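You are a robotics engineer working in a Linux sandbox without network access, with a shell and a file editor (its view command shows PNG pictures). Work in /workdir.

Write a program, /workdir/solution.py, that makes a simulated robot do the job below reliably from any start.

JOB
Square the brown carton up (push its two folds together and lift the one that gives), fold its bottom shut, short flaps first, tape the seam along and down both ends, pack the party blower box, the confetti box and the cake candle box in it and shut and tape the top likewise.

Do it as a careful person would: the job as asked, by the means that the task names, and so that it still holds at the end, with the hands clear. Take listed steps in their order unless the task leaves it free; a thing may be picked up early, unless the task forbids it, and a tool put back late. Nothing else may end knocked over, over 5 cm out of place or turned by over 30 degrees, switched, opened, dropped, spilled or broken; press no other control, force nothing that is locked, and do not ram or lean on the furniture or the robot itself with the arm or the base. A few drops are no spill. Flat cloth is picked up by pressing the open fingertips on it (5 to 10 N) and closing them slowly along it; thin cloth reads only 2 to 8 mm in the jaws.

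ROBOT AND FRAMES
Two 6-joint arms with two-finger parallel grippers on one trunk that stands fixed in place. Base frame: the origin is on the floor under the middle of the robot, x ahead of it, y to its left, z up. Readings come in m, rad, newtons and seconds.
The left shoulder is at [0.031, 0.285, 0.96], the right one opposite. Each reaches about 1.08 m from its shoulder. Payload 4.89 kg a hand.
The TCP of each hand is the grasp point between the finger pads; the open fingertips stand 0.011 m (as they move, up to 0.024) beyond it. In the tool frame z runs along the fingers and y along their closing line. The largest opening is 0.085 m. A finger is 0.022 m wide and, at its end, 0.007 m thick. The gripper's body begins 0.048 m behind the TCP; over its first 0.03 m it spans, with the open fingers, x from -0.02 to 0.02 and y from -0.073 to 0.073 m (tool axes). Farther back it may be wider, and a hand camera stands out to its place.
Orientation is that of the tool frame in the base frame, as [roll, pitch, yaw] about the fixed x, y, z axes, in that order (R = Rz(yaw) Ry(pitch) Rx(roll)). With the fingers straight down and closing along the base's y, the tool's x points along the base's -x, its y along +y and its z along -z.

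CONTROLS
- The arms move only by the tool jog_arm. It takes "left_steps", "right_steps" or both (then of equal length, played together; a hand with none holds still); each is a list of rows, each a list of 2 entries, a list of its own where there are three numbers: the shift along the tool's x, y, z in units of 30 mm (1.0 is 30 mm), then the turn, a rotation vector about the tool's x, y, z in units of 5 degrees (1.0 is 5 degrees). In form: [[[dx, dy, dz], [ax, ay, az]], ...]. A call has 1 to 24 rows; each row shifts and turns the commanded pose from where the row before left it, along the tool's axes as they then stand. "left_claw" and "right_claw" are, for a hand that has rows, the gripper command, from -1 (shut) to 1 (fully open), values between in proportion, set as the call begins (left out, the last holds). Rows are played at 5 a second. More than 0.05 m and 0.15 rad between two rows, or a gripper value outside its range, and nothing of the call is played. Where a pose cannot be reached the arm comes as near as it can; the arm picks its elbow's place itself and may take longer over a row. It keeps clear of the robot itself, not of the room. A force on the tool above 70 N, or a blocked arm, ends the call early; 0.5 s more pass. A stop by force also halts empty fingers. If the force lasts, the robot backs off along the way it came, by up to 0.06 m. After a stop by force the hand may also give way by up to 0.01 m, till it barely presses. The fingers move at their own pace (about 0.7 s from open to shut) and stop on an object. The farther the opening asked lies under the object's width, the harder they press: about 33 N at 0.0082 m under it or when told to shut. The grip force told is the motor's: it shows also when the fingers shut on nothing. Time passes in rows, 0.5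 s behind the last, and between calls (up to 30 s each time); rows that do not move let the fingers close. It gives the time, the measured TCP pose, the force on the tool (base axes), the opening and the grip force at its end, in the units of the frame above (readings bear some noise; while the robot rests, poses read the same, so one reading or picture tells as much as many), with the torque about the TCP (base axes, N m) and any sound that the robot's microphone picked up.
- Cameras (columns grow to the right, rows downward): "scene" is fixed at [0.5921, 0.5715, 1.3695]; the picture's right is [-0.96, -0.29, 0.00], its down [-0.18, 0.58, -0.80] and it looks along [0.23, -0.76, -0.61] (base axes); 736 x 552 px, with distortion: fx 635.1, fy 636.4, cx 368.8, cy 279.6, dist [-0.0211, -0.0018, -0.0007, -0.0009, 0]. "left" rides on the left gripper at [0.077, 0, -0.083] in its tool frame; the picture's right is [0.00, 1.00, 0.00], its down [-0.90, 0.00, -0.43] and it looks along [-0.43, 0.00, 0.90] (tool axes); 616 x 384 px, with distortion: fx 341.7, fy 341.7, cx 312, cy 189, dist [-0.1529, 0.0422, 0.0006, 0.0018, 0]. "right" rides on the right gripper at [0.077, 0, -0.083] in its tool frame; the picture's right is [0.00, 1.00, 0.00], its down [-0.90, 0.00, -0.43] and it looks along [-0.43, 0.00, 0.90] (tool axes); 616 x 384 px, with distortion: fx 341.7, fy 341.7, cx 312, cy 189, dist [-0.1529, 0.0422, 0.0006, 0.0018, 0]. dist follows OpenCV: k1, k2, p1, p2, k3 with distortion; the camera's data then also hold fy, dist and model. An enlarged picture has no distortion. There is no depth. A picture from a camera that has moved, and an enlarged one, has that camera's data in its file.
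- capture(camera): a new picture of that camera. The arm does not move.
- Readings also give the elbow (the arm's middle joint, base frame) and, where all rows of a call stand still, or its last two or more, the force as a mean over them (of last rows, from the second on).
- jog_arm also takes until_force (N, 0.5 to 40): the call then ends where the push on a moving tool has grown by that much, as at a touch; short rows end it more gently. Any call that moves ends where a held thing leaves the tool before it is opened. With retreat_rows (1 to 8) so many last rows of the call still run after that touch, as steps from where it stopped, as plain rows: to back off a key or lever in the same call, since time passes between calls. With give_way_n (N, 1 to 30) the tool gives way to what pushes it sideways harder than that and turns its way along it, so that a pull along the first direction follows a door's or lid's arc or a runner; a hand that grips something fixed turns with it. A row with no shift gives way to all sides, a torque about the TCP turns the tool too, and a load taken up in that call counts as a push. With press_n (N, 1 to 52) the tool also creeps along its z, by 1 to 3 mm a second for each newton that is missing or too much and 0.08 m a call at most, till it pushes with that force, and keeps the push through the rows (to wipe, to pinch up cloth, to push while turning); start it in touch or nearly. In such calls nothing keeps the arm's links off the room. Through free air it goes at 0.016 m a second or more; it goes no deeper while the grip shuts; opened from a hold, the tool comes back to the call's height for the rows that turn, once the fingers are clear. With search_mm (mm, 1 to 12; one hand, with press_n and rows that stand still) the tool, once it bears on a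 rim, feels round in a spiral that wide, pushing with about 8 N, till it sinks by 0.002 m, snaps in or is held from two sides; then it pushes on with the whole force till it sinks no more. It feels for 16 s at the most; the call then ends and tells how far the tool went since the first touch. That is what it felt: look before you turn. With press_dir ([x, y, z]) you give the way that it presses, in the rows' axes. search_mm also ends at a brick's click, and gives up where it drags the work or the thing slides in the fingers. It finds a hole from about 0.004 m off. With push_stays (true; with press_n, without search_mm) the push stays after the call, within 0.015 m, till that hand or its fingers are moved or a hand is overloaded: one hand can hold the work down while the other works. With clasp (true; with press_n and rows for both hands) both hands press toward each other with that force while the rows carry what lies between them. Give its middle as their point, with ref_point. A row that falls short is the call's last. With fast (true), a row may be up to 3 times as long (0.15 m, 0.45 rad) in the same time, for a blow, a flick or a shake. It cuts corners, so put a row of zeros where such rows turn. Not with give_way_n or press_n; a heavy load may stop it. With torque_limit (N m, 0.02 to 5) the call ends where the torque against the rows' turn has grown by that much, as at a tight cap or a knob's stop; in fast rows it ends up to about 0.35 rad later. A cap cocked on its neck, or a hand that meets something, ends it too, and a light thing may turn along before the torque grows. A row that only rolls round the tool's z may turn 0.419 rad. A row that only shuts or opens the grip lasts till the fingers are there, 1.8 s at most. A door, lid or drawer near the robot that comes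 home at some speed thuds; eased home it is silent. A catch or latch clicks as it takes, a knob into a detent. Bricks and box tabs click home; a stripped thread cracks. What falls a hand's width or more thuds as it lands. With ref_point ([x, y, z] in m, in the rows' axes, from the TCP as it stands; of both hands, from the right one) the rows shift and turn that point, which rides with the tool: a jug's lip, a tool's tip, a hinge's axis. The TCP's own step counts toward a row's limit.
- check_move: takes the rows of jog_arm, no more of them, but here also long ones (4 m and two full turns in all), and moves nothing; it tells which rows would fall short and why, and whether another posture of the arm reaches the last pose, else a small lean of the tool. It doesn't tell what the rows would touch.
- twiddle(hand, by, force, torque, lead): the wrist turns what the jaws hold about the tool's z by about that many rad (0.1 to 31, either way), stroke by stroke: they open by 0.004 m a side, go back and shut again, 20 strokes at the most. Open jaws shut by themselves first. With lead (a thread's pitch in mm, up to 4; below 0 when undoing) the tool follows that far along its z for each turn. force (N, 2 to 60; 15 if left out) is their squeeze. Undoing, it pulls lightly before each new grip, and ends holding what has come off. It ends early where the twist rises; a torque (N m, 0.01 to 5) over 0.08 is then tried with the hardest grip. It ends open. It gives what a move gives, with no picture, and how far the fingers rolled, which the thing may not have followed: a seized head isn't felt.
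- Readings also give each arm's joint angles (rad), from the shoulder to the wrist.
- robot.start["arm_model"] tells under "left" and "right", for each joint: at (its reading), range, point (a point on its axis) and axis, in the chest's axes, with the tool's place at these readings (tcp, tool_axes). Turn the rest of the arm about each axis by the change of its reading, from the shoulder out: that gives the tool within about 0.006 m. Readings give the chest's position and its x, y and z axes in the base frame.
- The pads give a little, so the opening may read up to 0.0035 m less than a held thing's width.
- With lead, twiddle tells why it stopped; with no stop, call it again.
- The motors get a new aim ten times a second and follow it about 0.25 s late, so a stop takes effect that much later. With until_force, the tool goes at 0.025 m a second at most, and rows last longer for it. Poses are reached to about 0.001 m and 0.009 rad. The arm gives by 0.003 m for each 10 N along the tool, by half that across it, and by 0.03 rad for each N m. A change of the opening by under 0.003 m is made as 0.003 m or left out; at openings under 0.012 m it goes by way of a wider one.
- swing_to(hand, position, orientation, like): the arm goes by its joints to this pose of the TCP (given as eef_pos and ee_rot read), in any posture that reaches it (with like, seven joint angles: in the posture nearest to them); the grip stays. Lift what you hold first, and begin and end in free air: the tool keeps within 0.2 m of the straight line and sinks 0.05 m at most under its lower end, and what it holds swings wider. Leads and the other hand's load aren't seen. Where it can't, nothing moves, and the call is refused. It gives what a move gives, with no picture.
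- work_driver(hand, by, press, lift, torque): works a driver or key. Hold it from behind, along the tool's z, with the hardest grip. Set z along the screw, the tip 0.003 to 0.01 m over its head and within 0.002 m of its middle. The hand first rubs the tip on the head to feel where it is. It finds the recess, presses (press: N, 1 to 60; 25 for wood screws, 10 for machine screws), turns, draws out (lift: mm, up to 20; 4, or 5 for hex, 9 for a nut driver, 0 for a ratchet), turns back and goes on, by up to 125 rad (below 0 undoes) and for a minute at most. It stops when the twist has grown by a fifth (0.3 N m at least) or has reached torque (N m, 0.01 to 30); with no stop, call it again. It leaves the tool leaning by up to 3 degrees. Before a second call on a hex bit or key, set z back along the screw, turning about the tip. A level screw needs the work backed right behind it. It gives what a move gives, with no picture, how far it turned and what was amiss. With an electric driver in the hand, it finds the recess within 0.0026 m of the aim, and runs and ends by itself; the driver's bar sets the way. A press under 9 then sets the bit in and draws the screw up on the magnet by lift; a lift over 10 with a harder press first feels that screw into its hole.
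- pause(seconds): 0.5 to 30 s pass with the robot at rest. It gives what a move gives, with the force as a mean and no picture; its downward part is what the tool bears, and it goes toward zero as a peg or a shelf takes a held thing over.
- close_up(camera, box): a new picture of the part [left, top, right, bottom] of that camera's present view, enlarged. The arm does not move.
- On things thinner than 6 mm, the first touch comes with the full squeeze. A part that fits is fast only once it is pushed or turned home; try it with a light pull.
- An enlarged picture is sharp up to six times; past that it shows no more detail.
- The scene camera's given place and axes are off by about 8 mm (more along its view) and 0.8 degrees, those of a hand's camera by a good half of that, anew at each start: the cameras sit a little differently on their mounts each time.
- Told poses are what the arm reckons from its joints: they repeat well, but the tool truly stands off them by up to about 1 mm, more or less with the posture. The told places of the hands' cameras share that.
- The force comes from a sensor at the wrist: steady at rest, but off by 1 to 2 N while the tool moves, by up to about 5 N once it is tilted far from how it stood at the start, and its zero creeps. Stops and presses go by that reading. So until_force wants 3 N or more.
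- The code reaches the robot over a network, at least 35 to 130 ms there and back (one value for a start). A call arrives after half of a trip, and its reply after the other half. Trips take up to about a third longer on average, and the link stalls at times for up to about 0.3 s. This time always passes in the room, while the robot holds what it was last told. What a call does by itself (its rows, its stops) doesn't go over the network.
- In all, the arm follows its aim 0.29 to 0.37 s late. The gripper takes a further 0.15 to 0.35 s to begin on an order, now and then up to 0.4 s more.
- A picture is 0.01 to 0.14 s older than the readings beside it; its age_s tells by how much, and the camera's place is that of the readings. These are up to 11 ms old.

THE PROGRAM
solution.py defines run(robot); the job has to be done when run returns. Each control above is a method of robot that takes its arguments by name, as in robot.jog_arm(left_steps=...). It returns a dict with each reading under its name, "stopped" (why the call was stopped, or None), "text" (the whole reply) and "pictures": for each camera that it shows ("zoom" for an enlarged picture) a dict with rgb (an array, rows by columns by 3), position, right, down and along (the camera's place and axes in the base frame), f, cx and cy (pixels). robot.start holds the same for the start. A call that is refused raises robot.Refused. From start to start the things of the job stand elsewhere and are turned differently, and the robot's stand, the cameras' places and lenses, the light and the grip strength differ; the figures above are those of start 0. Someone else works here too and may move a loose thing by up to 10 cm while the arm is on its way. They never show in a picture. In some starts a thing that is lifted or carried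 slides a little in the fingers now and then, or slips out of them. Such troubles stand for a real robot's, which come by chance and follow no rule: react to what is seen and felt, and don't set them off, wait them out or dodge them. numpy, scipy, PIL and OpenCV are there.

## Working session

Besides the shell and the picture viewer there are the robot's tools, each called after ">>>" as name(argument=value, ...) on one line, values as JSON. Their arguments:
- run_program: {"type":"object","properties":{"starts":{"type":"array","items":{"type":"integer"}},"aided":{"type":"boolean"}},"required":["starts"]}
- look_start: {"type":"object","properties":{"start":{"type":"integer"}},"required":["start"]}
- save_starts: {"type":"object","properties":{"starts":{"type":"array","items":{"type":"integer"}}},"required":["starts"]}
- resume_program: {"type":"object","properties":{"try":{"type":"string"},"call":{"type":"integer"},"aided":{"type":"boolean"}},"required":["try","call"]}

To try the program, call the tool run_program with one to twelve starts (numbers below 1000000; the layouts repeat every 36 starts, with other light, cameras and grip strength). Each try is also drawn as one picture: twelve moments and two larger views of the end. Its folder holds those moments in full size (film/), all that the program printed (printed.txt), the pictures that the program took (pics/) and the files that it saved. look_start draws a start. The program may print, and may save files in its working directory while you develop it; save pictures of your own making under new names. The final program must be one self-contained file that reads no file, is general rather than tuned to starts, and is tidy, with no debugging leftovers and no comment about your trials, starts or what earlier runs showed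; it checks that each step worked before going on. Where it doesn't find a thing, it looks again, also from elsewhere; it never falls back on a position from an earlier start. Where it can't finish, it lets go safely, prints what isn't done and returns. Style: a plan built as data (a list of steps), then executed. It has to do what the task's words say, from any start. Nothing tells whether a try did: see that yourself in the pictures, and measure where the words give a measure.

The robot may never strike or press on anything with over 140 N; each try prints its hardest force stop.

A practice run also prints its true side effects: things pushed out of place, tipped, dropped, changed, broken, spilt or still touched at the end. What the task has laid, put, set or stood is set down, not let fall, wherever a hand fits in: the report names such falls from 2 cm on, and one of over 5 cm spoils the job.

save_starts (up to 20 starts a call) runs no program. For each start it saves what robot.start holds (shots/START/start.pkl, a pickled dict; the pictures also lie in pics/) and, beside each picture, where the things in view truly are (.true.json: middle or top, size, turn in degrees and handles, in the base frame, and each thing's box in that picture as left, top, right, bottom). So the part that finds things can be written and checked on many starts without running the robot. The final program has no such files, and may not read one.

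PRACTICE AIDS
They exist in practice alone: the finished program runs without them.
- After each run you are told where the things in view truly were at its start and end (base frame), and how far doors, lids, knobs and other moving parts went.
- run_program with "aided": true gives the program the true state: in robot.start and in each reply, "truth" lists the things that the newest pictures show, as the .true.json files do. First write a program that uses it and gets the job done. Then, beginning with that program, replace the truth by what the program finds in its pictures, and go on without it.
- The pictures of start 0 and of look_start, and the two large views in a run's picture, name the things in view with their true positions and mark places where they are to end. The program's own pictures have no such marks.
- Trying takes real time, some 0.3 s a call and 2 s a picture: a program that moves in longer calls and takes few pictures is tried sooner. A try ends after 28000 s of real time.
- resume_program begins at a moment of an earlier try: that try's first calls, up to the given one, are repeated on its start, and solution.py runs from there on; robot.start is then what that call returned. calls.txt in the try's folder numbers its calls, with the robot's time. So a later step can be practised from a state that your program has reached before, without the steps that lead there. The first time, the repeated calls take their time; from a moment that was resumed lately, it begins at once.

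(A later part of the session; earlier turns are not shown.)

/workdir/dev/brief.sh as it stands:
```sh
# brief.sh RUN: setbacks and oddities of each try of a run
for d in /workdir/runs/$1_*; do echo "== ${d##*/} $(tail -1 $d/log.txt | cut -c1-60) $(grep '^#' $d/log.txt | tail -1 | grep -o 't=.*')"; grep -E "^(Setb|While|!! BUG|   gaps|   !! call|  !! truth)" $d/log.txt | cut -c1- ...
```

>>> run_program(starts=[1100,1101,1102,1103,1104,1105,1106,1107,1108,1109,1110,1111], aided=true)

```text
start 1100: the program ran to its end; ended at 1371 s after 578 calls; force stops 0; side effects: none; picture: runs/070_start1100/film.png
truly, at the start (base frame, m): brown carton middle [0.738, -0.211, 0.742], turned -103.0 degrees; party blower box middle [0.758, 0.067, 0.768], turned -95.0 degrees; brown carton inside top [0.695, -0.2, 0.818], turned -103.0 degrees; confetti box middle [0.853, 0.062, 0.767], turned -91.0 degrees; cake candle box middle [0.663, 0.072, 0.763], turned -95.0 degrees; brown carton back bottom flap middle [0.618, -0.336, 0.751], turned to 0.0 degrees (shut 90.0, open 0.0); brown carton right bottom flap middle [0.613, -0.371, 0.744], turned to -0.0 degrees (shut 90.0, open 0.0); brown carton back wall middle [0.704, -0.357, 0.751], turned to 178.0 degrees (shut 90.0, open 0.0); brown carton front bottom flap middle [0.652, -0.19, 0.742], turned to 0.0 degrees (shut 90.0, open 0.0); brown carton right wall middle [0.696, -0.391, 0.744], turned to 2.0 degrees (shut 90.0, open 0.0); order board middle [0.758, 0.067, 0.745], turned -93.0 degrees; brown carton left bottom flap middle [0.664, -0.157, 0.748], turned to 0.0 degrees (shut 90.0, open 0.0); brown carton left wall middle [0.746, -0.176, 0.748], turned to 2.0 degrees (shut 90.0, open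 0.0); brown carton back top flap middle [0.791, -0.377, 0.751], turned to 0.0 degrees (shut 90.0, open 0.0); brown carton right top flap middle [0.779, -0.41, 0.744], turned to -0.0 degrees (shut 90.0, open 0.0); brown carton front top flap middle [0.825, -0.231, 0.742], turned to 0.0 degrees (shut 90.0, open 0.0)
truly, at the end (base frame, m): brown carton middle [0.748, -0.122, 0.792], turned -34.0 degrees; brown carton back top flap middle [0.685, -0.219, 0.843], turned to 90.5 degrees (shut 90.0, open 0.0); brown carton back wall middle [0.663, -0.251, 0.792], turned to 91.1 degrees (shut 90.0, open 0.0)
truly, parts that move: brown carton back bottom flap turns from 90 (shut) to 0 (open) degrees: 0 at the start, -9.4 to 90.5 on the way, 90 at the end; brown carton right bottom flap turns from 90 (shut) to 0 (open) degrees: -0 at the start, -0 to 172 on the way, 89.7 at the end; brown carton back wall turns from 90 (shut) to 0 (open) degrees: 178 at the start, 45 to 178 on the way, 91.1 at the end; brown carton front bottom flap turns from 90 (shut) to 0 (open) degrees: 0 at the start, 0 to 90.5 on the way, 90 at the end; brown carton right wall turns from 90 (shut) to 0 (open) degrees: 2 at the start, 2 to 135 on the way, 88.9 at the end; brown carton left bottom flap turns from 90 (shut) to 0 (open) degrees: 0 at the start, 0 to 160.1 on the way, 89.7 at the end; brown carton left wall turns from 90 (shut) to 0 (open) degrees: 2 at the start, 2 to 135 on the way, 88.9 at the end; brown carton back top flap turns from 90 (shut) to 0 (open) degrees: 0 at the start, -65.4 to 91.1 on the way, 90.5 at the end
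Setback while trying to check the top's tape: no tape shows on stretch 3 of the seam, stretch 4 of the seam, stretch 5 of the seam, the left end.
Setback while trying to tape the top: the tape gun has swivelled in the fingers.
The carton is packed and taped.

start 1101: the program ran to its end; ended at 1319 s after 566 calls; force stops 0; side effects: none; picture: runs/070_start1101/film.png
truly, at the start (base frame, m): brown carton middle [0.754, -0.229, 0.742], turned -107.0 degrees; party blower box middle [0.796, 0.134, 0.768], turned 10.0 degrees; brown carton inside top [0.712, -0.216, 0.818], turned -107.0 degrees; confetti box middle [0.776, 0.227, 0.767], turned 14.0 degrees; cake candle box middle [0.815, 0.041, 0.763], turned 10.0 degrees; brown carton back bottom flap middle [0.626, -0.346, 0.751], turned to 0.0 degrees (shut 90.0, open 0.0); brown carton right bottom flap middle [0.619, -0.381, 0.744], turned to -0.0 degrees (shut 90.0, open 0.0); brown carton back wall middle [0.711, -0.372, 0.751], turned to 178.0 degrees (shut 90.0, open 0.0); brown carton right wall middle [0.701, -0.406, 0.744], turned to 2.0 degrees (shut 90.0, open 0.0); order board middle [0.796, 0.134, 0.745], turned 12.0 degrees; brown carton front bottom flap middle [0.669, -0.203, 0.742], turned to 0.0 degrees (shut 90.0, open 0.0); brown carton left bottom flap middle [0.683, -0.17, 0.748], turned to 0.0 degrees (shut 90.0, open 0.0); brown carton back top flap middle [0.796, -0.398, 0.751], turned to 0.0 degrees (shut 90.0, open 0.0); brown carton right top flap middle [0.782, -0.43, 0.744], turned to -0.0 degrees (shut 90.0, open 0.0); brown carton left wall middle [0.765, -0.195, 0.748], turned to 2.0 degrees (shut 90.0, open 0.0)
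truly, at the end (base frame, m): brown carton middle [0.747, -0.126, 0.792], turned -38.0 degrees; brown carton back top flap middle [0.678, -0.219, 0.843], turned to 90.3 degrees (shut 90.0, open 0.0); brown carton back wall middle [0.655, -0.249, 0.792], turned to 91.1 degrees (shut 90.0, open 0.0)
truly, parts that move: brown carton back bottom flap turns from 90 (shut) to 0 (open) degrees: 0 at the start, -9.4 to 90.5 on the way, 90 at the end; brown carton right bottom flap turns from 90 (shut) to 0 (open) degrees: -0 at the start, -0 to 172 on the way, 89.7 at the end; brown carton back wall turns from 90 (shut) to 0 (open) degrees: 178 at the start, 45 to 178 on the way, 91.1 at the end; brown carton right wall turns from 90 (shut) to 0 (open) degrees: 2 at the start, 2 to 135 on the way, 88.9 at the end; brown carton front bottom flap turns from 90 (shut) to 0 (open) degrees: 0 at the start, -0.7 to 90.4 on the way, 90 at the end; brown carton left bottom flap turns from 90 (shut) to 0 (open) degrees: 0 at the start, 0 to 159.9 on the way, 89.7 at the end; brown carton back top flap turns from 90 (shut) to 0 (open) degrees: 0 at the start, -65.2 to 90.6 on the way, 90.3 at the end; brown carton right top flap turns from 90 (shut) to 0 (open) degrees: -0 at the start, -0 to 165.3 on the way, 90 at the end
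Setback while trying to pack the party blower box: a hand has met something on its way in.
Setback while trying to pack the party blower box: the party blower box has slipped out of the fingers.
Setback while trying to tape the top: the tape gun has swivelled in the fingers.
The carton is packed and taped.

start 1102: the program ran to its end; ended at 988 s after 414 calls; force stops 0; side effects: none; picture: runs/070_start1102/film.png
truly, at the start (base frame, m): brown carton middle [0.781, -0.195, 0.742], turned -79.0 degrees; party blower box middle [0.829, 0.119, 0.768], turned 163.0 degrees; brown carton inside top [0.738, -0.204, 0.818], turned -79.0 degrees; confetti box middle [0.803, 0.027, 0.767], turned 167.0 degrees; cake candle box middle [0.855, 0.21, 0.763], turned 163.0 degrees; brown carton back bottom flap middle [0.724, -0.36, 0.751], turned to 0.0 degrees (shut 90.0, open 0.0); brown carton right bottom flap middle [0.735, -0.393, 0.744], turned to -0.0 degrees (shut 90.0, open 0.0); brown carton back wall middle [0.811, -0.342, 0.751], turned to 178.0 degrees (shut 90.0, open 0.0); brown carton front bottom flap middle [0.694, -0.213, 0.742], turned to 0.0 degrees (shut 90.0, open 0.0); brown carton right wall middle [0.818, -0.377, 0.744], turned to 2.0 degrees (shut 90.0, open 0.0); brown carton left bottom flap middle [0.691, -0.178, 0.748], turned to 0.0 degrees (shut 90.0, open 0.0); brown carton left wall middle [0.775, -0.161, 0.748], turned to 2.0 degrees (shut 90.0, open 0.0); brown carton back top flap middle [0.898, -0.325, 0.751], turned to 0.0 degrees (shut 90.0, open 0.0); brown carton right top flap middle [0.901, -0.36, 0.744], turned to -0.0 degrees (shut 90.0, open 0.0); brown carton front top flap middle [0.869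, -0.178, 0.742], turned to 0.0 degrees (shut 90.0, open 0.0); brown carton left top flap middle [0.858, -0.144, 0.748], turned to 0.0 degrees (shut 90.0, open 0.0)
truly, at the end (base frame, m): brown carton middle [0.78, -0.141, 0.792], turned -39.0 degrees; brown carton back top flap middle [0.709, -0.232, 0.843], turned to 90.3 degrees (shut 90.0, open 0.0)
truly, parts that move: brown carton back bottom flap turns from 90 (shut) to 0 (open) degrees: 0 at the start, -9.4 to 90.5 on the way, 90 at the end; brown carton right bottom flap turns from 90 (shut) to 0 (open) degrees: -0 at the start, -0 to 172 on the way, 89.7 at the end; brown carton back wall turns from 90 (shut) to 0 (open) degrees: 178 at the start, 45 to 178 on the way, 90.5 at the end; brown carton front bottom flap turns from 90 (shut) to 0 (open) degrees: 0 at the start, 0 to 90.5 on the way, 90 at the end; brown carton right wall turns from 90 (shut) to 0 (open) degrees: 2 at the start, 2 to 135 on the way, 89.5 at the end; brown carton left bottom flap turns from 90 (shut) to 0 (open) degrees: 0 at the start, 0 to 158.5 on the way, 89.7 at the end; brown carton left wall turns from 90 (shut) to 0 (open) degrees: 2 at the start, 2 to 135 on the way, 89.5 at the end; brown carton back top flap turns from 90 (shut) to 0 (open) degrees: 0 at the start, -65.5 to 90.4 on the way, 90.3 at the end
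The carton is packed and taped.

start 1103: the program ran to its end; ended at 1588 s after 639 calls; force stops 0; side effects: none; picture: runs/070_start1103/film.png
truly, at the start (base frame, m): brown carton middle [0.84, -0.215, 0.742], turned -98.0 degrees; party blower box middle [0.847, 0.101, 0.768], turned 126.0 degrees; brown carton inside top [0.796, -0.208, 0.818], turned -98.0 degrees; confetti box middle [0.771, 0.043, 0.767], turned 130.0 degrees; cake candle box middle [0.922, 0.159, 0.763], turned 126.0 degrees; brown carton back bottom flap middle [0.731, -0.351, 0.751], turned to 0.0 degrees (shut 90.0, open 0.0); brown carton right bottom flap middle [0.73, -0.386, 0.744], turned to -0.0 degrees (shut 90.0, open 0.0); brown carton front bottom flap middle [0.752, -0.202, 0.742], turned to 0.0 degrees (shut 90.0, open 0.0); brown carton back wall middle [0.819, -0.363, 0.751], turned to 178.0 degrees (shut 90.0, open 0.0); brown carton left bottom flap middle [0.761, -0.168, 0.748], turned to 0.0 degrees (shut 90.0, open 0.0); brown carton left wall middle [0.845, -0.18, 0.748], turned to 2.0 degrees (shut 90.0, open 0.0); brown carton back top flap middle [0.907, -0.376, 0.751], turned to 0.0 degrees (shut 90.0, open 0.0); order board middle [0.847, 0.101, 0.745], turned 127.0 degrees; brown carton front top flap middle [0.928, -0.227, 0.742], turned to 0.0 degrees (shut 90.0, open 0.0)
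truly, at the end (base frame, m): brown carton middle [0.732, -0.106, 0.792], turned -38.0 degrees; brown carton back top flap middle [0.664, -0.2, 0.843], turned to 90.3 degrees (shut 90.0, open 0.0)
truly, parts that move: brown carton back bottom flap turns from 90 (shut) to 0 (open) degrees: 0 at the start, -9.6 to 90.5 on the way, 90 at the end; brown carton right bottom flap turns from 90 (shut) to 0 (open) degrees: -0 at the start, -0 to 172 on the way, 89.8 at the end; brown carton front bottom flap turns from 90 (shut) to 0 (open) degrees: 0 at the start, -1.5 to 90.4 on the way, 90 at the end; brown carton back wall turns from 90 (shut) to 0 (open) degrees: 178 at the start, 45 to 178 on the way, 91.5 at the end; brown carton left bottom flap turns from 90 (shut) to 0 (open) degrees: 0 at the start, 0 to 158.3 on the way, 89.7 at the end; brown carton left wall turns from 90 (shut) to 0 (open) degrees: 2 at the start, 2 to 135 on the way, 88.5 at the end; brown carton back top flap turns from 90 (shut) to 0 (open) degrees: 0 at the start, -65.2 to 90.4 on the way, 90.3 at the end; brown carton front top flap turns from 90 (shut) to 0 (open) degrees: 0 at the start, -63.7 to 90.3 on the way, 90.3 at the end
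Setback while trying to put the tape gun back after the bottom: the tape gun has slipped out of the fingers.
Setback while trying to tape the top: the tape gun has slipped out of the fingers.
Setback while trying to tape the top: the tape gun has slipped out of the fingers.
Setback while trying to tape the top: the tape gun has slipped out of the fingers.
The carton is packed and taped.

start 1104: the program ran to its end; ended at 1108 s after 463 calls; force stops 0; side effects: none; picture: runs/070_start1104/film.png
truly, at the start (base frame, m): party blower box middle [0.806, 0.138, 0.768], turned -56.0 degrees; brown carton inside top [0.783, -0.183, 0.818], turned -115.0 degrees; confetti box middle [0.884, 0.193, 0.767], turned -52.0 degrees; cake candle box middle [0.729, 0.083, 0.763], turned -56.0 degrees; brown carton back bottom flap middle [0.679, -0.301, 0.751], turned to 0.0 degrees (shut 90.0, open 0.0); brown carton right bottom flap middle [0.668, -0.334, 0.744], turned to -0.0 degrees (shut 90.0, open 0.0); brown carton back wall middle [0.76, -0.338, 0.751], turned to 178.0 degrees (shut 90.0, open 0.0); brown carton front bottom flap middle [0.742, -0.165, 0.742], turned to 0.0 degrees (shut 90.0, open 0.0); brown carton right wall middle [0.745, -0.37, 0.744], turned to 2.0 degrees (shut 90.0, open 0.0); brown carton left bottom flap middle [0.761, -0.134, 0.748], turned to 0.0 degrees (shut 90.0, open 0.0); brown carton left wall middle [0.838, -0.17, 0.748], turned to 2.0 degrees (shut 90.0, open 0.0); order board middle [0.806, 0.138, 0.745], turned -55.0 degrees; brown carton back top flap middle [0.841, -0.375, 0.751], turned to 0.0 degrees (shut 90.0, open 0.0); brown carton right top flap middle [0.822, -0.406, 0.744], turned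 to -0.0 degrees (shut 90.0, open 0.0); brown carton front top flap middle [0.904, -0.239, 0.742], turned to 0.0 degrees (shut 90.0, open 0.0); brown carton left top flap middle [0.915, -0.206, 0.748], turned to 0.0 degrees (shut 90.0, open 0.0)
truly, at the end (base frame, m): brown carton middle [0.74, -0.132, 0.792], turned -39.0 degrees; brown carton back top flap middle [0.67, -0.223, 0.843], turned to 90.3 degrees (shut 90.0, open 0.0); brown carton back wall middle [0.646, -0.253, 0.792], turned to 90.8 degrees (shut 90.0, open 0.0)
truly, parts that move: brown carton back bottom flap turns from 90 (shut) to 0 (open) degrees: 0 at the start, -9.3 to 90.5 on the way, 90 at the end; brown carton right bottom flap turns from 90 (shut) to 0 (open) degrees: -0 at the start, -0 to 172 on the way, 89.7 at the end; brown carton back wall turns from 90 (shut) to 0 (open) degrees: 178 at the start, 45 to 178 on the way, 90.8 at the end; brown carton front bottom flap turns from 90 (shut) to 0 (open) degrees: 0 at the start, -1.5 to 90.5 on the way, 90 at the end; brown carton right wall turns from 90 (shut) to 0 (open) degrees: 2 at the start, 2 to 135 on the way, 89.2 at the end; brown carton left bottom flap turns from 90 (shut) to 0 (open) degrees: 0 at the start, 0 to 158.4 on the way, 89.7 at the end; brown carton left wall turns from 90 (shut) to 0 (open) degrees: 2 at the start, 2 to 135 on the way, 89.2 at the end; brown carton back top flap turns from 90 (shut) to 0 (open) degrees: 0 at the start, -65.2 to 90.3 on the way, 90.3 at the end
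Setback while trying to tape the top: the tape gun has slipped out of the fingers.
The carton is packed and taped.

start 1105: the program ran to its end; ended at 943 s after 385 calls; force stops 0; side effects: none; picture: runs/070_start1105/film.png
truly, at the start (base frame, m): brown carton middle [0.727, -0.204, 0.742], turned -102.0 degrees; party blower box middle [0.756, 0.089, 0.768], turned 178.0 degrees; brown carton inside top [0.684, -0.195, 0.818], turned -102.0 degrees; confetti box middle [0.756, -0.006, 0.767], turned -178.0 degrees; cake candle box middle [0.757, 0.184, 0.763], turned 178.0 degrees; brown carton back bottom flap middle [0.608, -0.331, 0.751], turned to 0.0 degrees (shut 90.0, open 0.0); brown carton back wall middle [0.695, -0.351, 0.751], turned to 178.0 degrees (shut 90.0, open 0.0); order board middle [0.756, 0.089, 0.745], turned 179.0 degrees; brown carton back top flap middle [0.781, -0.37, 0.751], turned to 0.0 degrees (shut 90.0, open 0.0); brown carton front bottom flap middle [0.64, -0.185, 0.742], turned to 0.0 degrees (shut 90.0, open 0.0); brown carton left bottom flap middle [0.652, -0.152, 0.748], turned to 0.0 degrees (shut 90.0, open 0.0); brown carton left wall middle [0.735, -0.17, 0.748], turned to 2.0 degrees (shut 90.0, open 0.0); brown carton front top flap middle [0.814, -0.223, 0.742], turned to 0.0 degrees (shut 90.0, open 0.0); brown carton left top flap middle [0.818, -0.188, 0.748], turned to 0.0 degrees (shut 90.0, open 0.0); red tape gun middle [0.802, -0.587, 0.769], turned -21.0 degrees
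truly, at the end (base frame, m): brown carton middle [0.755, -0.155, 0.792], turned -38.0 degrees; brown carton back top flap middle [0.686, -0.248, 0.843], turned to 90.3 degrees (shut 90.0, open 0.0); brown carton back wall middle [0.663, -0.278, 0.792], turned to 91.4 degrees (shut 90.0, open 0.0)
truly, parts that move: brown carton back bottom flap turns from 90 (shut) to 0 (open) degrees: 0 at the start, -9.6 to 90.4 on the way, 90 at the end; brown carton back wall turns from 90 (shut) to 0 (open) degrees: 178 at the start, 45 to 178 on the way, 91.4 at the end; brown carton back top flap turns from 90 (shut) to 0 (open) degrees: 0 at the start, -65.7 to 90.3 on the way, 90.3 at the end; brown carton front bottom flap turns from 90 (shut) to 0 (open) degrees: 0 at the start, -1.5 to 90.4 on the way, 90 at the end; brown carton left bottom flap turns from 90 (shut) to 0 (open) degrees: 0 at the start, 0 to 158.9 on the way, 89.7 at the end; brown carton left wall turns from 90 (shut) to 0 (open) degrees: 2 at the start, 2 to 135 on the way, 88.6 at the end; brown carton front top flap turns from 90 (shut) to 0 (open) degrees: 0 at the start, -62.8 to 90.4 on the way, 90.3 at the end; brown carton left top flap turns from 90 (shut) to 0 (open) degrees: 0 at the start, -1 to 164.8 on the way, 90 at the end
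The carton is packed and taped.

start 1106: the program ran to its end; ended at 975 s after 405 calls; force stops 0; side effects: none; picture: runs/070_start1106/film.png
truly, at the start (base frame, m): brown carton middle [0.733, -0.124, 0.742], turned -75.0 degrees; party blower box middle [0.724, 0.199, 0.768], turned -32.0 degrees; brown carton inside top [0.69, -0.135, 0.818], turned -75.0 degrees; confetti box middle [0.771, 0.281, 0.767], turned -28.0 degrees; cake candle box middle [0.677, 0.116, 0.763], turned -32.0 degrees; brown carton back bottom flap middle [0.686, -0.291, 0.751], turned to 0.0 degrees (shut 90.0, open 0.0); brown carton right bottom flap middle [0.698, -0.324, 0.744], turned to -0.0 degrees (shut 90.0, open 0.0); order board middle [0.724, 0.199, 0.745], turned -30.0 degrees; brown carton front bottom flap middle [0.648, -0.147, 0.742], turned to 0.0 degrees (shut 90.0, open 0.0); brown carton back wall middle [0.772, -0.269, 0.751], turned to 178.0 degrees (shut 90.0, open 0.0); brown carton left bottom flap middle [0.642, -0.112, 0.748], turned to 0.0 degrees (shut 90.0, open 0.0); brown carton right wall middle [0.781, -0.303, 0.744], turned to 2.0 degrees (shut 90.0, open 0.0); brown carton left wall middle [0.724, -0.09, 0.748], turned to 2.0 degrees (shut 90.0, open 0.0); brown carton back top flap middle [0.857, -0.246, 0.751], turned to 0.0 degrees (shut 90.0, open 0.0); brown carton right top flap middle [0.863, -0.281, 0.744], turned to -0.0 degrees (shut 90.0, open 0.0); brown carton front top flap middle [0.819, -0.101, 0.742], turned to 0.0 degrees (shut 90.0, open 0.0)
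truly, at the end (base frame, m): brown carton middle [0.743, -0.14, 0.792], turned -37.0 degrees; brown carton back top flap middle [0.677, -0.235, 0.843], turned to 90.3 degrees (shut 90.0, open 0.0); brown carton back wall middle [0.654, -0.266, 0.792], turned to 92.0 degrees (shut 90.0, open 0.0)
truly, parts that move: brown carton back bottom flap turns from 90 (shut) to 0 (open) degrees: 0 at the start, -9.7 to 90.4 on the way, 90 at the end; brown carton right bottom flap turns from 90 (shut) to 0 (open) degrees: -0 at the start, -0 to 172 on the way, 89.7 at the end; brown carton front bottom flap turns from 90 (shut) to 0 (open) degrees: 0 at the start, -0.9 to 90.3 on the way, 90 at the end; brown carton back wall turns from 90 (shut) to 0 (open) degrees: 178 at the start, 45.4 to 178 on the way, 92 at the end; brown carton left bottom flap turns from 90 (shut) to 0 (open) degrees: 0 at the start, 0 to 159.8 on the way, 89.7 at the end; brown carton right wall turns from 90 (shut) to 0 (open) degrees: 2 at the start, 2 to 134.6 on the way, 88 at the end; brown carton left wall turns from 90 (shut) to 0 (open) degrees: 2 at the start, 2 to 134.6 on the way, 88 at the end; brown carton back top flap turns from 90 (shut) to 0 (open) degrees: 0 at the start, -65.7 to 90.3 on the way, 90.3 at the end
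The carton is packed and taped.

start 1107: the program ran to its end; ended at 995 s after 400 calls; force stops 0; side effects: none; picture: runs/070_start1107/film.png
truly, at the start (base frame, m): brown carton middle [0.746, -0.157, 0.742], turned -109.0 degrees; party blower box middle [0.807, 0.18, 0.768], turned 57.0 degrees; brown carton inside top [0.704, -0.142, 0.818], turned -109.0 degrees; confetti box middle [0.726, 0.229, 0.767], turned 61.0 degrees; cake candle box middle [0.889, 0.131, 0.763], turned 57.0 degrees; brown carton back wall middle [0.698, -0.299, 0.751], turned to 178.0 degrees (shut 90.0, open 0.0); brown carton right wall middle [0.686, -0.332, 0.744], turned to 2.0 degrees (shut 90.0, open 0.0); brown carton back bottom flap middle [0.613, -0.27, 0.751], turned to 0.0 degrees (shut 90.0, open 0.0); brown carton right bottom flap middle [0.606, -0.304, 0.744], turned to -0.0 degrees (shut 90.0, open 0.0); brown carton back top flap middle [0.782, -0.327, 0.751], turned to 0.0 degrees (shut 90.0, open 0.0); brown carton right top flap middle [0.767, -0.359, 0.744], turned to -0.0 degrees (shut 90.0, open 0.0); red tape gun middle [0.778, -0.54, 0.769], turned 12.0 degrees; brown carton front bottom flap middle [0.662, -0.128, 0.742], turned to 0.0 degrees (shut 90.0, open 0.0); brown carton front top flap middle [0.83, -0.185, 0.742], turned to 0.0 degrees (shut 90.0, open 0.0); brown carton left wall middle [0.757, -0.123, 0.748], turned to 2.0 degrees (shut 90.0, open 0.0); brown carton left bottom flap middle [0.677, -0.096, 0.748], turned to 0.0 degrees (shut 90.0, open 0.0)
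truly, at the end (base frame, m): brown carton middle [0.752, -0.14, 0.792], turned -40.0 degrees; brown carton back top flap middle [0.681, -0.23, 0.843], turned to 90.3 degrees (shut 90.0, open 0.0); brown carton back wall middle [0.656, -0.259, 0.792], turned to 91.4 degrees (shut 90.0, open 0.0)
truly, parts that move: brown carton back wall turns from 90 (shut) to 0 (open) degrees: 178 at the start, 45 to 178 on the way, 91.4 at the end; brown carton right wall turns from 90 (shut) to 0 (open) degrees: 2 at the start, 2 to 135 on the way, 88.6 at the end; brown carton back bottom flap turns from 90 (shut) to 0 (open) degrees: 0 at the start, -9.4 to 90.5 on the way, 90 at the end; brown carton right bottom flap turns from 90 (shut) to 0 (open) degrees: -0 at the start, -0 to 172 on the way, 89.7 at the end; brown carton back top flap turns from 90 (shut) to 0 (open) degrees: 0 at the start, -65.5 to 90.3 on the way, 90.3 at the end; brown carton right top flap turns from 90 (shut) to 0 (open) degrees: -0 at the start, -0 to 165.2 on the way, 90 at the end; brown carton front bottom flap turns from 90 (shut) to 0 (open) degrees: 0 at the start, -0.9 to 90.4 on the way, 90 at the end; brown carton front top flap turns from 90 (shut) to 0 (open) degrees: 0 at the start, -64.8 to 90.3 on the way, 90.3 at the end
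The carton is packed and taped.

start 1108: the program ran to its end; ended at 1182 s after 479 calls; force stops 0; side effects: none; picture: runs/070_start1108/film.png
truly, at the start (base frame, m): brown carton middle [0.816, -0.183, 0.742], turned -82.0 degrees; party blower box middle [0.768, 0.211, 0.768], turned 0.0 degrees; brown carton inside top [0.772, -0.189, 0.818], turned -82.0 degrees; confetti box middle [0.765, 0.306, 0.767], turned 4.0 degrees; cake candle box middle [0.771, 0.116, 0.763], turned 0.0 degrees; brown carton front bottom flap middle [0.728, -0.195, 0.742], turned to 0.0 degrees (shut 90.0, open 0.0); order board middle [0.768, 0.211, 0.745], turned 2.0 degrees; brown carton left bottom flap middle [0.727, -0.16, 0.748], turned to 0.0 degrees (shut 90.0, open 0.0); brown carton back bottom flap middle [0.749, -0.344, 0.751], turned to 0.0 degrees (shut 90.0, open 0.0); brown carton right bottom flap middle [0.758, -0.378, 0.744], turned to -0.0 degrees (shut 90.0, open 0.0); brown carton left wall middle [0.812, -0.148, 0.748], turned to 2.0 degrees (shut 90.0, open 0.0); brown carton back wall middle [0.837, -0.331, 0.751], turned to 178.0 degrees (shut 90.0, open 0.0); brown carton right wall middle [0.842, -0.366, 0.744], turned to 2.0 degrees (shut 90.0, open 0.0); brown carton left top flap middle [0.896, -0.136, 0.748], turned to 0.0 degrees (shut 90.0, open 0.0); red tape gun middle [0.791, -0.529, 0.769], turned 7.0 degrees; brown carton front top flap middle [0.904, -0.17, 0.742], turned to 0.0 degrees (shut 90.0, open 0.0)
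truly, at the end (base frame, m): brown carton middle [0.744, -0.127, 0.792], turned -38.0 degrees; brown carton back top flap middle [0.676, -0.221, 0.843], turned to 90.3 degrees (shut 90.0, open 0.0); brown carton back wall middle [0.653, -0.251, 0.792], turned to 91.4 degrees (shut 90.0, open 0.0)
truly, parts that move: brown carton front bottom flap turns from 90 (shut) to 0 (open) degrees: 0 at the start, -1.1 to 90.4 on the way, 90 at the end; brown carton left bottom flap turns from 90 (shut) to 0 (open) degrees: 0 at the start, 0 to 160.1 on the way, 89.7 at the end; brown carton back bottom flap turns from 90 (shut) to 0 (open) degrees: 0 at the start, -9.3 to 90.5 on the way, 90 at the end; brown carton right bottom flap turns from 90 (shut) to 0 (open) degrees: -0 at the start, -0 to 172 on the way, 89.8 at the end; brown carton left wall turns from 90 (shut) to 0 (open) degrees: 2 at the start, 2 to 134.8 on the way, 88.6 at the end; brown carton back wall turns from 90 (shut) to 0 (open) degrees: 178 at the start, 45.2 to 178 on the way, 91.4 at the end; brown carton right wall turns from 90 (shut) to 0 (open) degrees: 2 at the start, 2 to 134.8 on the way, 88.6 at the end; brown carton left top flap turns from 90 (shut) to 0 (open) degrees: 0 at the start, -0.9 to 163.5 on the way, 90.4 at the end
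Setback while trying to tape the top: the tape gun has swivelled in the fingers.
The carton is packed and taped.

start 1109: the program ran to its end; ended at 1404 s after 603 calls; force stops 0; side effects: none; picture: runs/070_start1109/film.png
truly, at the start (base frame, m): brown carton middle [0.88, -0.235, 0.742], turned -90.0 degrees; party blower box middle [0.877, 0.044, 0.768], turned -110.0 degrees; brown carton inside top [0.835, -0.235, 0.818], turned -90.0 degrees; confetti box middle [0.967, 0.014, 0.767], turned -106.0 degrees; cake candle box middle [0.787, 0.073, 0.763], turned -110.0 degrees; brown carton front bottom flap middle [0.791, -0.235, 0.742], turned to 0.0 degrees (shut 90.0, open 0.0); brown carton left bottom flap middle [0.795, -0.2, 0.748], turned to 0.0 degrees (shut 90.0, open 0.0); brown carton back bottom flap middle [0.791, -0.385, 0.751], turned to 0.0 degrees (shut 90.0, open 0.0); brown carton right bottom flap middle [0.795, -0.42, 0.744], turned to -0.0 degrees (shut 90.0, open 0.0); order board middle [0.877, 0.044, 0.745], turned -108.0 degrees; brown carton left wall middle [0.88, -0.2, 0.748], turned to 2.0 degrees (shut 90.0, open 0.0); brown carton back wall middle [0.88, -0.385, 0.751], turned to 178.0 degrees (shut 90.0, open 0.0)
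truly, at the end (base frame, m): brown carton middle [0.82, -0.138, 0.792], turned -39.0 degrees
truly, parts that move: brown carton front bottom flap turns from 90 (shut) to 0 (open) degrees: 0 at the start, -1.5 to 90.4 on the way, 90 at the end; brown carton left bottom flap turns from 90 (shut) to 0 (open) degrees: 0 at the start, 0 to 159.6 on the way, 89.7 at the end; brown carton back bottom flap turns from 90 (shut) to 0 (open) degrees: 0 at the start, -9 to 90.5 on the way, 90 at the end; brown carton right bottom flap turns from 90 (shut) to 0 (open) degrees: -0 at the start, -0 to 172 on the way, 89.7 at the end; brown carton left wall turns from 90 (shut) to 0 (open) degrees: 2 at the start, 2 to 135 on the way, 88.7 at the end; brown carton back wall turns from 90 (shut) to 0 (open) degrees: 178 at the start, 45 to 178 on the way, 91.3 at the end; brown carton right wall turns from 90 (shut) to 0 (open) degrees: 2 at the start, 2 to 135 on the way, 88.7 at the end; brown carton left top flap turns from 90 (shut) to 0 (open) degrees: 0 at the start, -1 to 163.6 on the way, 90 at the end
Setback while trying to check the bottom's tape: a move ended early: out of reach.
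Setback while trying to tape the top: the tape gun has swivelled in the fingers.
The carton is packed and taped.

start 1110: the program ran to its end; ended at 1024 s after 424 calls; force stops 0; side effects: none; picture: runs/070_start1110/film.png
truly, at the start (base frame, m): brown carton middle [0.878, -0.123, 0.742], turned -103.0 degrees; party blower box middle [0.81, 0.206, 0.768], turned -32.0 degrees; brown carton inside top [0.834, -0.113, 0.818], turned -103.0 degrees; confetti box middle [0.857, 0.288, 0.767], turned -28.0 degrees; cake candle box middle [0.762, 0.124, 0.763], turned -32.0 degrees; brown carton back bottom flap middle [0.758, -0.25, 0.751], turned to 0.0 degrees (shut 90.0, open 0.0); brown carton back wall middle [0.845, -0.269, 0.751], turned to 178.0 degrees (shut 90.0, open 0.0); red tape gun middle [0.846, -0.504, 0.769], turned 16.0 degrees; order board middle [0.81, 0.206, 0.745], turned -30.0 degrees; brown carton back top flap middle [0.932, -0.289, 0.751], turned to 0.0 degrees (shut 90.0, open 0.0); brown carton front bottom flap middle [0.791, -0.104, 0.742], turned to 0.0 degrees (shut 90.0, open 0.0); brown carton left bottom flap middle [0.802, -0.07, 0.748], turned to 0.0 degrees (shut 90.0, open 0.0); brown carton left wall middle [0.885, -0.089, 0.748], turned to 2.0 degrees (shut 90.0, open 0.0); brown carton front top flap middle [0.964, -0.142, 0.742], turned to 0.0 degrees (shut 90.0, open 0.0)
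truly, at the end (base frame, m): brown carton middle [0.774, -0.14, 0.792], turned -38.0 degrees; brown carton back top flap middle [0.708, -0.234, 0.843], turned to 90.3 degrees (shut 90.0, open 0.0)
truly, parts that move: brown carton back bottom flap turns from 90 (shut) to 0 (open) degrees: 0 at the start, -10.4 to 90.4 on the way, 90 at the end; brown carton back wall turns from 90 (shut) to 0 (open) degrees: 178 at the start, 45.2 to 178 on the way, 92.3 at the end; brown carton back top flap turns from 90 (shut) to 0 (open) degrees: 0 at the start, -65.3 to 90.3 on the way, 90.3 at the end; brown carton front bottom flap turns from 90 (shut) to 0 (open) degrees: 0 at the start, -1.5 to 90.4 on the way, 90 at the end; brown carton left bottom flap turns from 90 (shut) to 0 (open) degrees: 0 at the start, 0 to 161.8 on the way, 89.7 at the end; brown carton left wall turns from 90 (shut) to 0 (open) degrees: 2 at the start, 2 to 134.8 on the way, 87.7 at the end; brown carton front top flap turns from 90 (shut) to 0 (open) degrees: 0 at the start, -65.3 to 90.4 on the way, 90.3 at the end; brown carton left top flap turns from 90 (shut) to 0 (open) degrees: 0 at the start, -0.9 to 162.8 on the way, 90 at the end
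The carton is packed and taped.

start 1111: the program ran to its end; ended at 1004 s after 406 calls; force stops 0; side effects: none; picture: runs/070_start1111/film.png
truly, at the start (base frame, m): brown carton middle [0.78, -0.185, 0.742], turned -90.0 degrees; party blower box middle [0.719, 0.09, 0.768], turned -176.0 degrees; brown carton inside top [0.735, -0.185, 0.818], turned -90.0 degrees; confetti box middle [0.728, -0.005, 0.767], turned -172.0 degrees; cake candle box middle [0.71, 0.184, 0.763], turned -176.0 degrees; brown carton back bottom flap middle [0.691, -0.335, 0.751], turned to 0.0 degrees (shut 90.0, open 0.0); brown carton back wall middle [0.78, -0.335, 0.751], turned to 178.0 degrees (shut 90.0, open 0.0); brown carton front bottom flap middle [0.691, -0.185, 0.742], turned to 0.0 degrees (shut 90.0, open 0.0); order board middle [0.719, 0.09, 0.745], turned -175.0 degrees; brown carton left bottom flap middle [0.695, -0.15, 0.748], turned to 0.0 degrees (shut 90.0, open 0.0); red tape gun middle [0.79, -0.58, 0.769], turned 0.0 degrees; brown carton back top flap middle [0.869, -0.335, 0.751], turned to 0.0 degrees (shut 90.0, open 0.0); brown carton left wall middle [0.78, -0.15, 0.748], turned to 2.0 degrees (shut 90.0, open 0.0); brown carton front top flap middle [0.869, -0.185, 0.742], turned to 0.0 degrees (shut 90.0, open 0.0)
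truly, at the end (base frame, m): brown carton middle [0.748, -0.179, 0.792], turned -38.0 degrees; brown carton back top flap middle [0.68, -0.272, 0.843], turned to 90.3 degrees (shut 90.0, open 0.0); brown carton back wall middle [0.657, -0.302, 0.792], turned to 91.3 degrees (shut 90.0, open 0.0); brown carton left top flap middle [0.644, -0.195, 0.839], turned to 90.6 degrees (shut 90.0, open 0.0)
truly, parts that move: brown carton back bottom flap turns from 90 (shut) to 0 (open) degrees: 0 at the start, -9.7 to 90.5 on the way, 90 at the end; brown carton back wall turns from 90 (shut) to 0 (open) degrees: 178 at the start, 45 to 178 on the way, 91.3 at the end; brown carton front bottom flap turns from 90 (shut) to 0 (open) degrees: 0 at the start, 0 to 90.4 on the way, 90 at the end; brown carton left bottom flap turns from 90 (shut) to 0 (open) degrees: 0 at the start, 0 to 160.2 on the way, 89.7 at the end; brown carton back top flap turns from 90 (shut) to 0 (open) degrees: 0 at the start, -65.6 to 90.4 on the way, 90.3 at the end; brown carton left wall turns from 90 (shut) to 0 (open) degrees: 2 at the start, 2 to 135 on the way, 88.7 at the end; brown carton front top flap turns from 90 (shut) to 0 (open) degrees: 0 at the start, -64.1 to 90.4 on the way, 90.3 at the end; brown carton left top flap turns from 90 (shut) to 0 (open) degrees: 0 at the start, -0.9 to 162 on the way, 90.6 at the end
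The carton is packed and taped.
```

```bash
cd /workdir; bash dev/brief.sh 070
```

```text
== 070_start1100 The carton is packed and taped. t=1368 call 577
   gaps ['stretch 1 of the seam', 'stretch 2 of the seam', 'stretch 3 of the seam', 'stretch 4 of the seam', 'stretch 5 of the seam', 'the left end']
   gaps ['stretch 3 of the seam', 'stretch 4 of the seam', 'stretch 5 of the seam', 'the left end']
Setback while trying to check the top's tape: no tape shows on stretch 3 of the seam, stretch 4 of the seam, stretch 5 of the seam, the left end.
Setback while trying to tape the top: the tape gun has swivelled in the fingers.
== 070_start1101 The carton is packed and taped. t=1316 call 565
Setback while trying to pack the party blower box: a hand has met something on its way in.
   !! call 296 stopped in row 5 (right hand): the held thing left the tool; the commanded pose is now the measured one |
Setback while trying to pack the party blower box: the party blower box has slipped out of the fingers.
Setback while trying to tape the top: the tape gun has swivelled in the fingers.
== 070_start1102 The carton is packed and taped. t=984 call 413
== 070_start1103 The carton is packed and taped. t=1584 call 638
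   !! call 169 stopped in row 19 (right hand): the held thing left the tool; the commanded pose is now the measured one |
Setback while trying to put the tape gun back after the bottom: the tape gun has slipped out of the fingers.
   !! call 452 stopped in row 5 (right hand): the held thing left the tool; the commanded pose is now the measured one |
Setback while trying to tape the top: the tape gun has slipped out of the fingers.
   !! call 496 stopped in row 8 (right hand): the held thing left the tool; the commanded pose is now the measured one |
Setback while trying to tape the top: the tape gun has slipped out of the fingers.
   !! call 540 stopped in row 6 (right hand): the held thing left the tool; the commanded pose is now the measured one |
Setback while trying to tape the top: the tape gun has slipped out of the fingers.
== 070_start1104 The carton is packed and taped. t=1104 call 462
   !! call 363 stopped in row 7 (right hand): the held thing left the tool; the commanded pose is now the measured one |
Setback while trying to tape the top: the tape gun has slipped out of the fingers.
== 070_start1105 The carton is packed and taped. t=940 call 384
== 070_start1106 The carton is packed and taped. t=971 call 404
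== 070_start1107 The carton is packed and taped. t=992 call 399
== 070_start1108 The carton is packed and taped. t=1179 call 478
Setback while trying to tape the top: the tape gun has swivelled in the fingers.
== 070_start1109 The carton is packed and taped. t=1401 call 602
   !! call 184 None | right hand out of reach, approached as far as the arm can: row 1 (row 1: joint 3 at its end (1 is at the shoulder); short by 0.023 m and 0.105 rad)
Setback while trying to check the bottom's tape: a move ended early: out of reach.
Setback while trying to tape the top: the tape gun has swivelled in the fingers.
== 070_start1110 The carton is packed and taped. t=1021 call 423
== 070_start1111 The carton is packed and taped. t=1000 call 405
```

```bash
cd /workdir; for s in 1100 1101 1108 1109; do echo "=== $s"; awk '/^# tape the/{p=1} /^# (tip|take the hands)/{p=0} p' runs/070_start$s/log.txt | grep -v "^    ~\|low match\|survey edge" | cut -c1-150; done
```

```text
=== 1100
# tape the bottom t=273 call 108
  carton (0.6969 -0.1958) h50.0 c89 f90 90 90 90  shares 0.84 moved [ 1. -0.] err [ 1.  1.  0. -0. -1. -1. -1. -3.]
  gun n o   t r u t h match 0.61
   take the tape gun 0.0225 36.6 [-2.4 -0.7 -1.9]
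  gauge front -3.0
   gun slid [-0.1  0.  -0.2] 0.3 deg miss 0.11
   gun slid [-0.7  0.  -2. ] 0.9 deg miss 0.25
   gun slid [-0.2  0.  -1.8] 0.8 deg miss 0.18
# put the tape gun back after the bottom t=393 call 165
  gun [ 0.4 -6.3  0.  -2. ]  match 0.61
# check the bottom's tape t=425 call 175
  carton (0.7010 -0.1982) h53.0 c89 f87 89 89 89  shares 0.75 0.66 moved [ 1. -5.] err [ 1.  1.  0. -0. -3. -2. -1. -3.]
# tape the top t=778 call 313
  carton (0.7008 -0.1968) h50.9 c91 f91 90 90 90  shares 0.82 moved [ 0. -1.] err [-0. -0.  0. -0.  1.  0. -1.  0.]
  gun n o   t r u t h match 0.00
   take the tape gun 0.0231 36.3 [-3.  -0.4 -0.6]
  gauge front -2.0
   gun slid [0.5 0.  0.2] 0.1 deg miss 0.13
   gun slid [-0.3  0.  -2.5] 1.0 deg miss 0.27
   gun slid [-5.9  0.  19.1] -7.1 deg miss 0.76
# put the tape gun back after the top t=901 call 374
  gun [ 0.8 -6.   0.  -1.2]  match 0.39
# check the top's tape t=932 call 384
  carton (0.7045 -0.1971) h53.6 c91 f90 91 90 90  shares 0.79 0.79 moved [ 2. -3.] err [ 0.  0.  0. -0.  0.  1. -1. -0.]
   gaps ['stretch 1 of the seam', 'stretch 2 of the seam', 'stretch 3 of the seam', 'stretch 4 of the seam', 'stretch 5 of the seam', 'the left end']
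   gaps ['stretch 3 of the seam', 'stretch 4 of the seam', 'stretch 5 of the seam', 'the left end']
Setback while trying to check the top's tape: no tape shows on stretch 3 of the seam, stretch 4 of the seam, stretch 5 of the seam, the left end.
  carton (0.7049 -0.1974) h53.6 c91 f91 91 86 89  shares 0.83 moved [-0. -0.] err [ 0. -0.  0.  0.  0.  1. -4. -1.]
# tape the top t=1006 call 418
  carton (0.7051 -0.1973) h53.7 c91 f91 90 90 90  shares 0.80 moved [ 0. -0.] err [ 0. -0.  0.  0.  0. -0. -1. -0.]
  gun n o   t r u t h match 0.61
   take the tape gun 0.0235 36.0 [-1.8 -0.5 -2.6]
  gauge front -3.2
   gun slid [0.1 0.  0.4] 0.1 deg miss 0.13
   gun slid [ 0.   0.  -0.9] 0.4 deg miss 0.17
   gun slid [-144.1    0.   235. ] -80.6 deg miss 0.53
Setback while trying to tape the top: the tape gun has swivelled in the fingers.
  carton (0.7015 -0.1887) h54.7 c91 f90 91 84 88  shares 0.84 0.85 moved [5. 8.] err [-0. -0.  0.  0.  0.  1. -6. -2.]
# tape the top t=1185 call 498
  gun [ 2.5 -0.9  0.   0.2]  match 0.00
  carton (0.7019 -0.1889) h54.8 c91 f91 90 90 90  shares 0.80 moved [ 0. -0.] err [ 0. -0.  0.  0.  0. -0. -1. -0.]
  gun n o   t r u t h match 0.00
   take the tape gun 0.0229 36.2 [-2.2 -0.4 -2.7]
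  gauge front -1.4
   gun slid [-0.6  0.  -0.8] 0.4 deg miss 0.12
   gun slid [-1.   0.  -4.5] 1.5 deg miss 0.26
   gun slid [-2.6  0.  10.4] -3.1 deg miss 0.13
# put the tape gun back after the top t=1316 call 558
  gun [ 2.4 -5.6  0.  -1. ]  match 0.32
# check the top's tape t=1346 call 568
  carton (0.7059 -0.1861) h56.0 c91 f90 90 88 90  shares 0.75 0.75 moved [ 5. -2.] err [ 1. -0.  0. -0. -0. -5. -3. -4.]
=== 1101
# tape the bottom t=272 call 111
  carton (0.7054 -0.2100) h49.0 c89 f89 90 91 90  shares 0.88 moved [1. 0.] err [ 0. -1.  0. -0. -2. -1.  1. -3.]
  gun n o   t r u t h match 0.13
   take the tape gun 0.022 22.3 [-0.7  0.   4.7]
  gauge front -0.0
   gun slid [-0.2  0.   1.9] -0.7 deg miss 0.13
   gun slid [-0.7  0.  -0.4] 0.2 deg miss 0.15
   gun slid [-0.2  0.   2.7] -0.8 deg miss 0.13
# put the tape gun back after the bottom t=392 call 167
  gun [ 1.5 -0.4  0.   0.2]  match 0.21
# check the bottom's tape t=423 call 177
  carton (0.7077 -0.2084) h49.9 c89 f87 90 90 90  shares 0.82 0.78 moved [ 3. -1.] err [-0. -0.  0. -0. -3. -1.  0. -3.]
# tape the top t=969 call 407
  carton (0.7006 -0.1997) h49.7 c91 f92 90 91 90  shares 0.83 moved [ 1. -0.] err [-0. -1.  0. -0.  1. -0.  0.  0.]
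  gun n o   t r u t h match 0.00
   take the tape gun 0.0229 22.4 [-1.2  1.7  5.6]
  gauge front -1.0
   gun slid [-0.8  0.   1.5] -0.5 deg miss 0.12
   gun slid [-0.7  0.  -2.7] 0.7 deg miss 0.35
   gun slid [-12.6   0.   44.8] -15.6 deg miss 0.11
Setback while trying to tape the top: the tape gun has swivelled in the fingers.
  carton (0.6972 -0.1908) h50.5 c91 f90 93 87 90  shares 0.87 0.87 moved [5. 8.] err [-1. -1. -0.  0. -0.  3. -3.  0.]
# tape the top t=1134 call 486
  gun [ 2.3 -2.6  0.   0. ]  match 0.00
  carton (0.6974 -0.1910) h50.7 c91 f91 90 90 90  shares 0.88 moved [-0. -0.] err [-0. -2. -0.  0.  0. -0. -1. -0.]
  gun n o   t r u t h match 0.67
   take the tape gun 0.022 22.8 [-0.2  0.5  2.5]
  gauge front -3.2
   gun slid [-0.7  0.  -1.4] 0.5 deg miss 0.12
   gun slid [-0.2  0.  -1.6] 0.6 deg miss 0.14
   gun slid [-0.5  0.  -0.9] 0.4 deg miss 0.13
# put the tape gun back after the top t=1264 call 546
  gun [ 4.2 -1.7  0.  -0.2]  match 0.68
# check the top's tape t=1294 call 556
  carton (0.7016 -0.1881) h52.0 c91 f91 92 87 90  shares 0.79 0.79 moved [ 5. -1.] err [ 0. -1. -0.  0.  1.  2. -3.  0.]
=== 1108
# tape the bottom t=277 call 108
  carton (0.6958 -0.1971) h49.5 c88 f88 90 91 90  shares 0.92 moved [-0. -0.] err [-0.  0.  0. -0. -2. -1.  1. -3.]
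  gun n o   t r u t h match 0.00
   take the tape gun 0.0218 27.6 [-0.2 -2.5  4.5]
  gauge front 1.4
   gun slid [-0.5  0.  -0. ] -0.1 deg miss 0.12
   gun slid [-0.4  0.  -1.1] 0.1 deg miss 0.18
   gun slid [-0.7  0.   2.8] -1.0 deg miss 0.15
# put the tape gun back after the bottom t=399 call 164
  gun [ 0.5 -0.5  0.   0. ]  match 0.00
# check the bottom's tape t=433 call 174
  carton (0.7000 -0.1945) h51.2 c88 f88 90 91 90  shares 0.81 0.78 moved [ 5. -1.] err [-1.  0. -0. -0. -3. -1.  1. -3.]
# tape the top t=819 call 321
  carton (0.7001 -0.2023) h50.0 c91 f92 90 90 90  shares 0.84 moved [0. 0.] err [-1. -0.  0. -0.  2. -0. -0.  0.]
  gun n o   t r u t h match 0.00
   take the tape gun 0.0226 27.4 [-0.2 -1.5  1.1]
  gauge front -0.2
   gun slid [-0.3  0.   0.9] -0.3 deg miss 0.12
   gun slid [-1.3  0.  -2.6] 0.6 deg miss 0.29
   gun slid [-14.3   0.   57.1] -20.4 deg miss 0.19
Setback while trying to tape the top: the tape gun has swivelled in the fingers.
  carton (0.6936 -0.1904) h50.6 c92 f91 91 87 99  shares 0.85 0.86 moved [ 5. 13.] err [-0.  0.  0.  0.  0.  1. -3.  9.]
# tape the top t=992 call 401
  gun [ 1.7 -1.3  0.   0. ]  match 0.73
  carton (0.6938 -0.1913) h50.5 c91 f91 90 91 90  shares 0.81 moved [-1. -1.] err [-1. -0.  0.  0.  1. -0.  0.  0.]
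  gun n o   t r u t h match 0.74
   take the tape gun 0.0218 27.7 [-1.4 -1.8  1.6]
  gauge front 0.8
   gun slid [-0.2  0.   0.5] -0.3 deg miss 0.13
   gun slid [-0.3  0.  -1.2] 0.1 deg miss 0.16
   gun slid [-0.3  0.  -0.3] -0.1 deg miss 0.16
# put the tape gun back after the top t=1124 call 459
  gun [ 1.1 -1.9  0.  -0.4]  match 0.72
# check the top's tape t=1156 call 469
  carton (0.6980 -0.1895) h52.3 c91 f91 90 89 90  shares 0.80 0.80 moved [ 4. -2.] err [-1.  0. -0.  0.  1. -1. -1. -0.]
=== 1109
# tape the bottom t=268 call 109
  carton (0.7626 -0.2131) h48.1 c88 f88 90 92 90  shares 0.92 moved [ 0. -0.] err [-1. -1. -0. -0. -2. -0.  1. -3.]
  gun n o   t r u t h match 0.57
   take the tape gun 0.0219 24.8 [ 1.8 -0.6  0.9]
  gauge front 4.8
   gun slid [-0.6  0.   0.2] -0.2 deg miss 0.13
   gun slid [-0.7  0.   0.3] 0.0 deg miss 0.14
   gun slid [-0.5  0.   1.4] -0.4 deg miss 0.12
# put the tape gun back after the bottom t=388 call 167
  gun [-1.1 -1.6  0.  -0.1]  match 0.60
# check the bottom's tape t=420 call 177
  carton (0.7653 -0.2161) h50.3 c89 f88 90 92 90  shares 0.82 0.76 moved [-0. -4.] err [-2. -1. -0. -0. -3. -1.  1. -3.]
   !! call 184 None | right hand out of reach, approached as far as the arm can: row 1 (row 1: joint 3 at its end (1 is at the shoulder); short by 0.0
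Setback while trying to check the bottom's tape: a move ended early: out of reach.
  carton (0.7649 -0.2156) h50.4 c88 f86 90 91 89  shares 0.75 moved [0. 1.] err [-2.  0. -0. -0. -4. -1.  1. -3.]
# tape the bottom t=474 call 204
  carton (0.7657 -0.2162) h50.5 c89 f89 90 90 90  shares 0.85 moved [ 0. -1.] err [-2. -1.  0. -0. -1. -1. -1. -3.]
  gun n o   t r u t h match 0.58
   take the tape gun 0.0219 25.1 [ 0.6  0.7 -0.9]
  gauge front 2.8
   gun slid [-0.6  0.  -4.1] 1.0 deg miss 0.13
   gun slid [-0.2  0.  -3.2] 0.8 deg miss 0.12
   gun slid [-0.4  0.   0.6] -0.2 deg miss 0.13
# put the tape gun back after the bottom t=606 call 263
  gun [ 0.  -0.9  0.   0. ]  match 0.56
# check the bottom's tape t=636 call 273
  carton (0.7679 -0.2170) h51.8 c89 f88 90 90 90  shares 0.83 0.83 moved [ 1. -2.] err [-2. -1. -0.  0. -3. -1. -0. -3.]
# tape the top t=1046 call 442
  carton (0.7742 -0.2090) h50.5 c91 f92 90 90 90  shares 0.84 moved [ 1. -0.] err [-2. -2. -0.  0.  2. -0.  0.  0.]
  gun n o   t r u t h match 0.58
   take the tape gun 0.0228 24.5 [-2.6 -0.2  2.5]
  gauge front 0.6
   gun slid [-1.4  0.  -0.3] 0.1 deg miss 0.10
   gun slid [-1.3  0.  -4.3] 1.0 deg miss 0.18
   gun slid [-17.    0.   70.6] -26.3 deg miss 0.21
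Setback while trying to tape the top: the tape gun has swivelled in the fingers.
  carton (0.7669 -0.2014) h49.4 c91 f91 89 90 90  shares 0.79 0.78 moved [ 1. 10.] err [-2. -0.  0. -0.  1. -1. -1. -0.]
# tape the top t=1213 call 522
  gun [ 0.5 -1.1  0.   0. ]  match 0.00
  carton (0.7679 -0.2024) h49.2 c91 f91 90 90 90  shares 0.81 moved [-0. -1.] err [-2. -2. -0.  0.  1. -0. -0.  0.]
  gun n o   t r u t h match 0.00
   take the tape gun 0.0219 24.8 [-2.2  1.5  1.8]
  gauge front 0.8
   gun slid [-0.9  0.  -5.7] 1.7 deg miss 0.14
   gun slid [-0.3  0.  -4. ] 1.4 deg miss 0.11
   gun slid [ 0.   0.  -3.7] 1.2 deg miss 0.13
# put the tape gun back after the top t=1348 call 583
  gun [0.3 0.6 0.  0.4]  match 0.00
# check the top's tape t=1380 call 593
  carton (0.7721 -0.2003) h50.5 c92 f92 90 89 90  shares 0.79 0.79 moved [ 4. -2.] err [-2. -1. -0.  0.  1. -0. -2.  0.]
```

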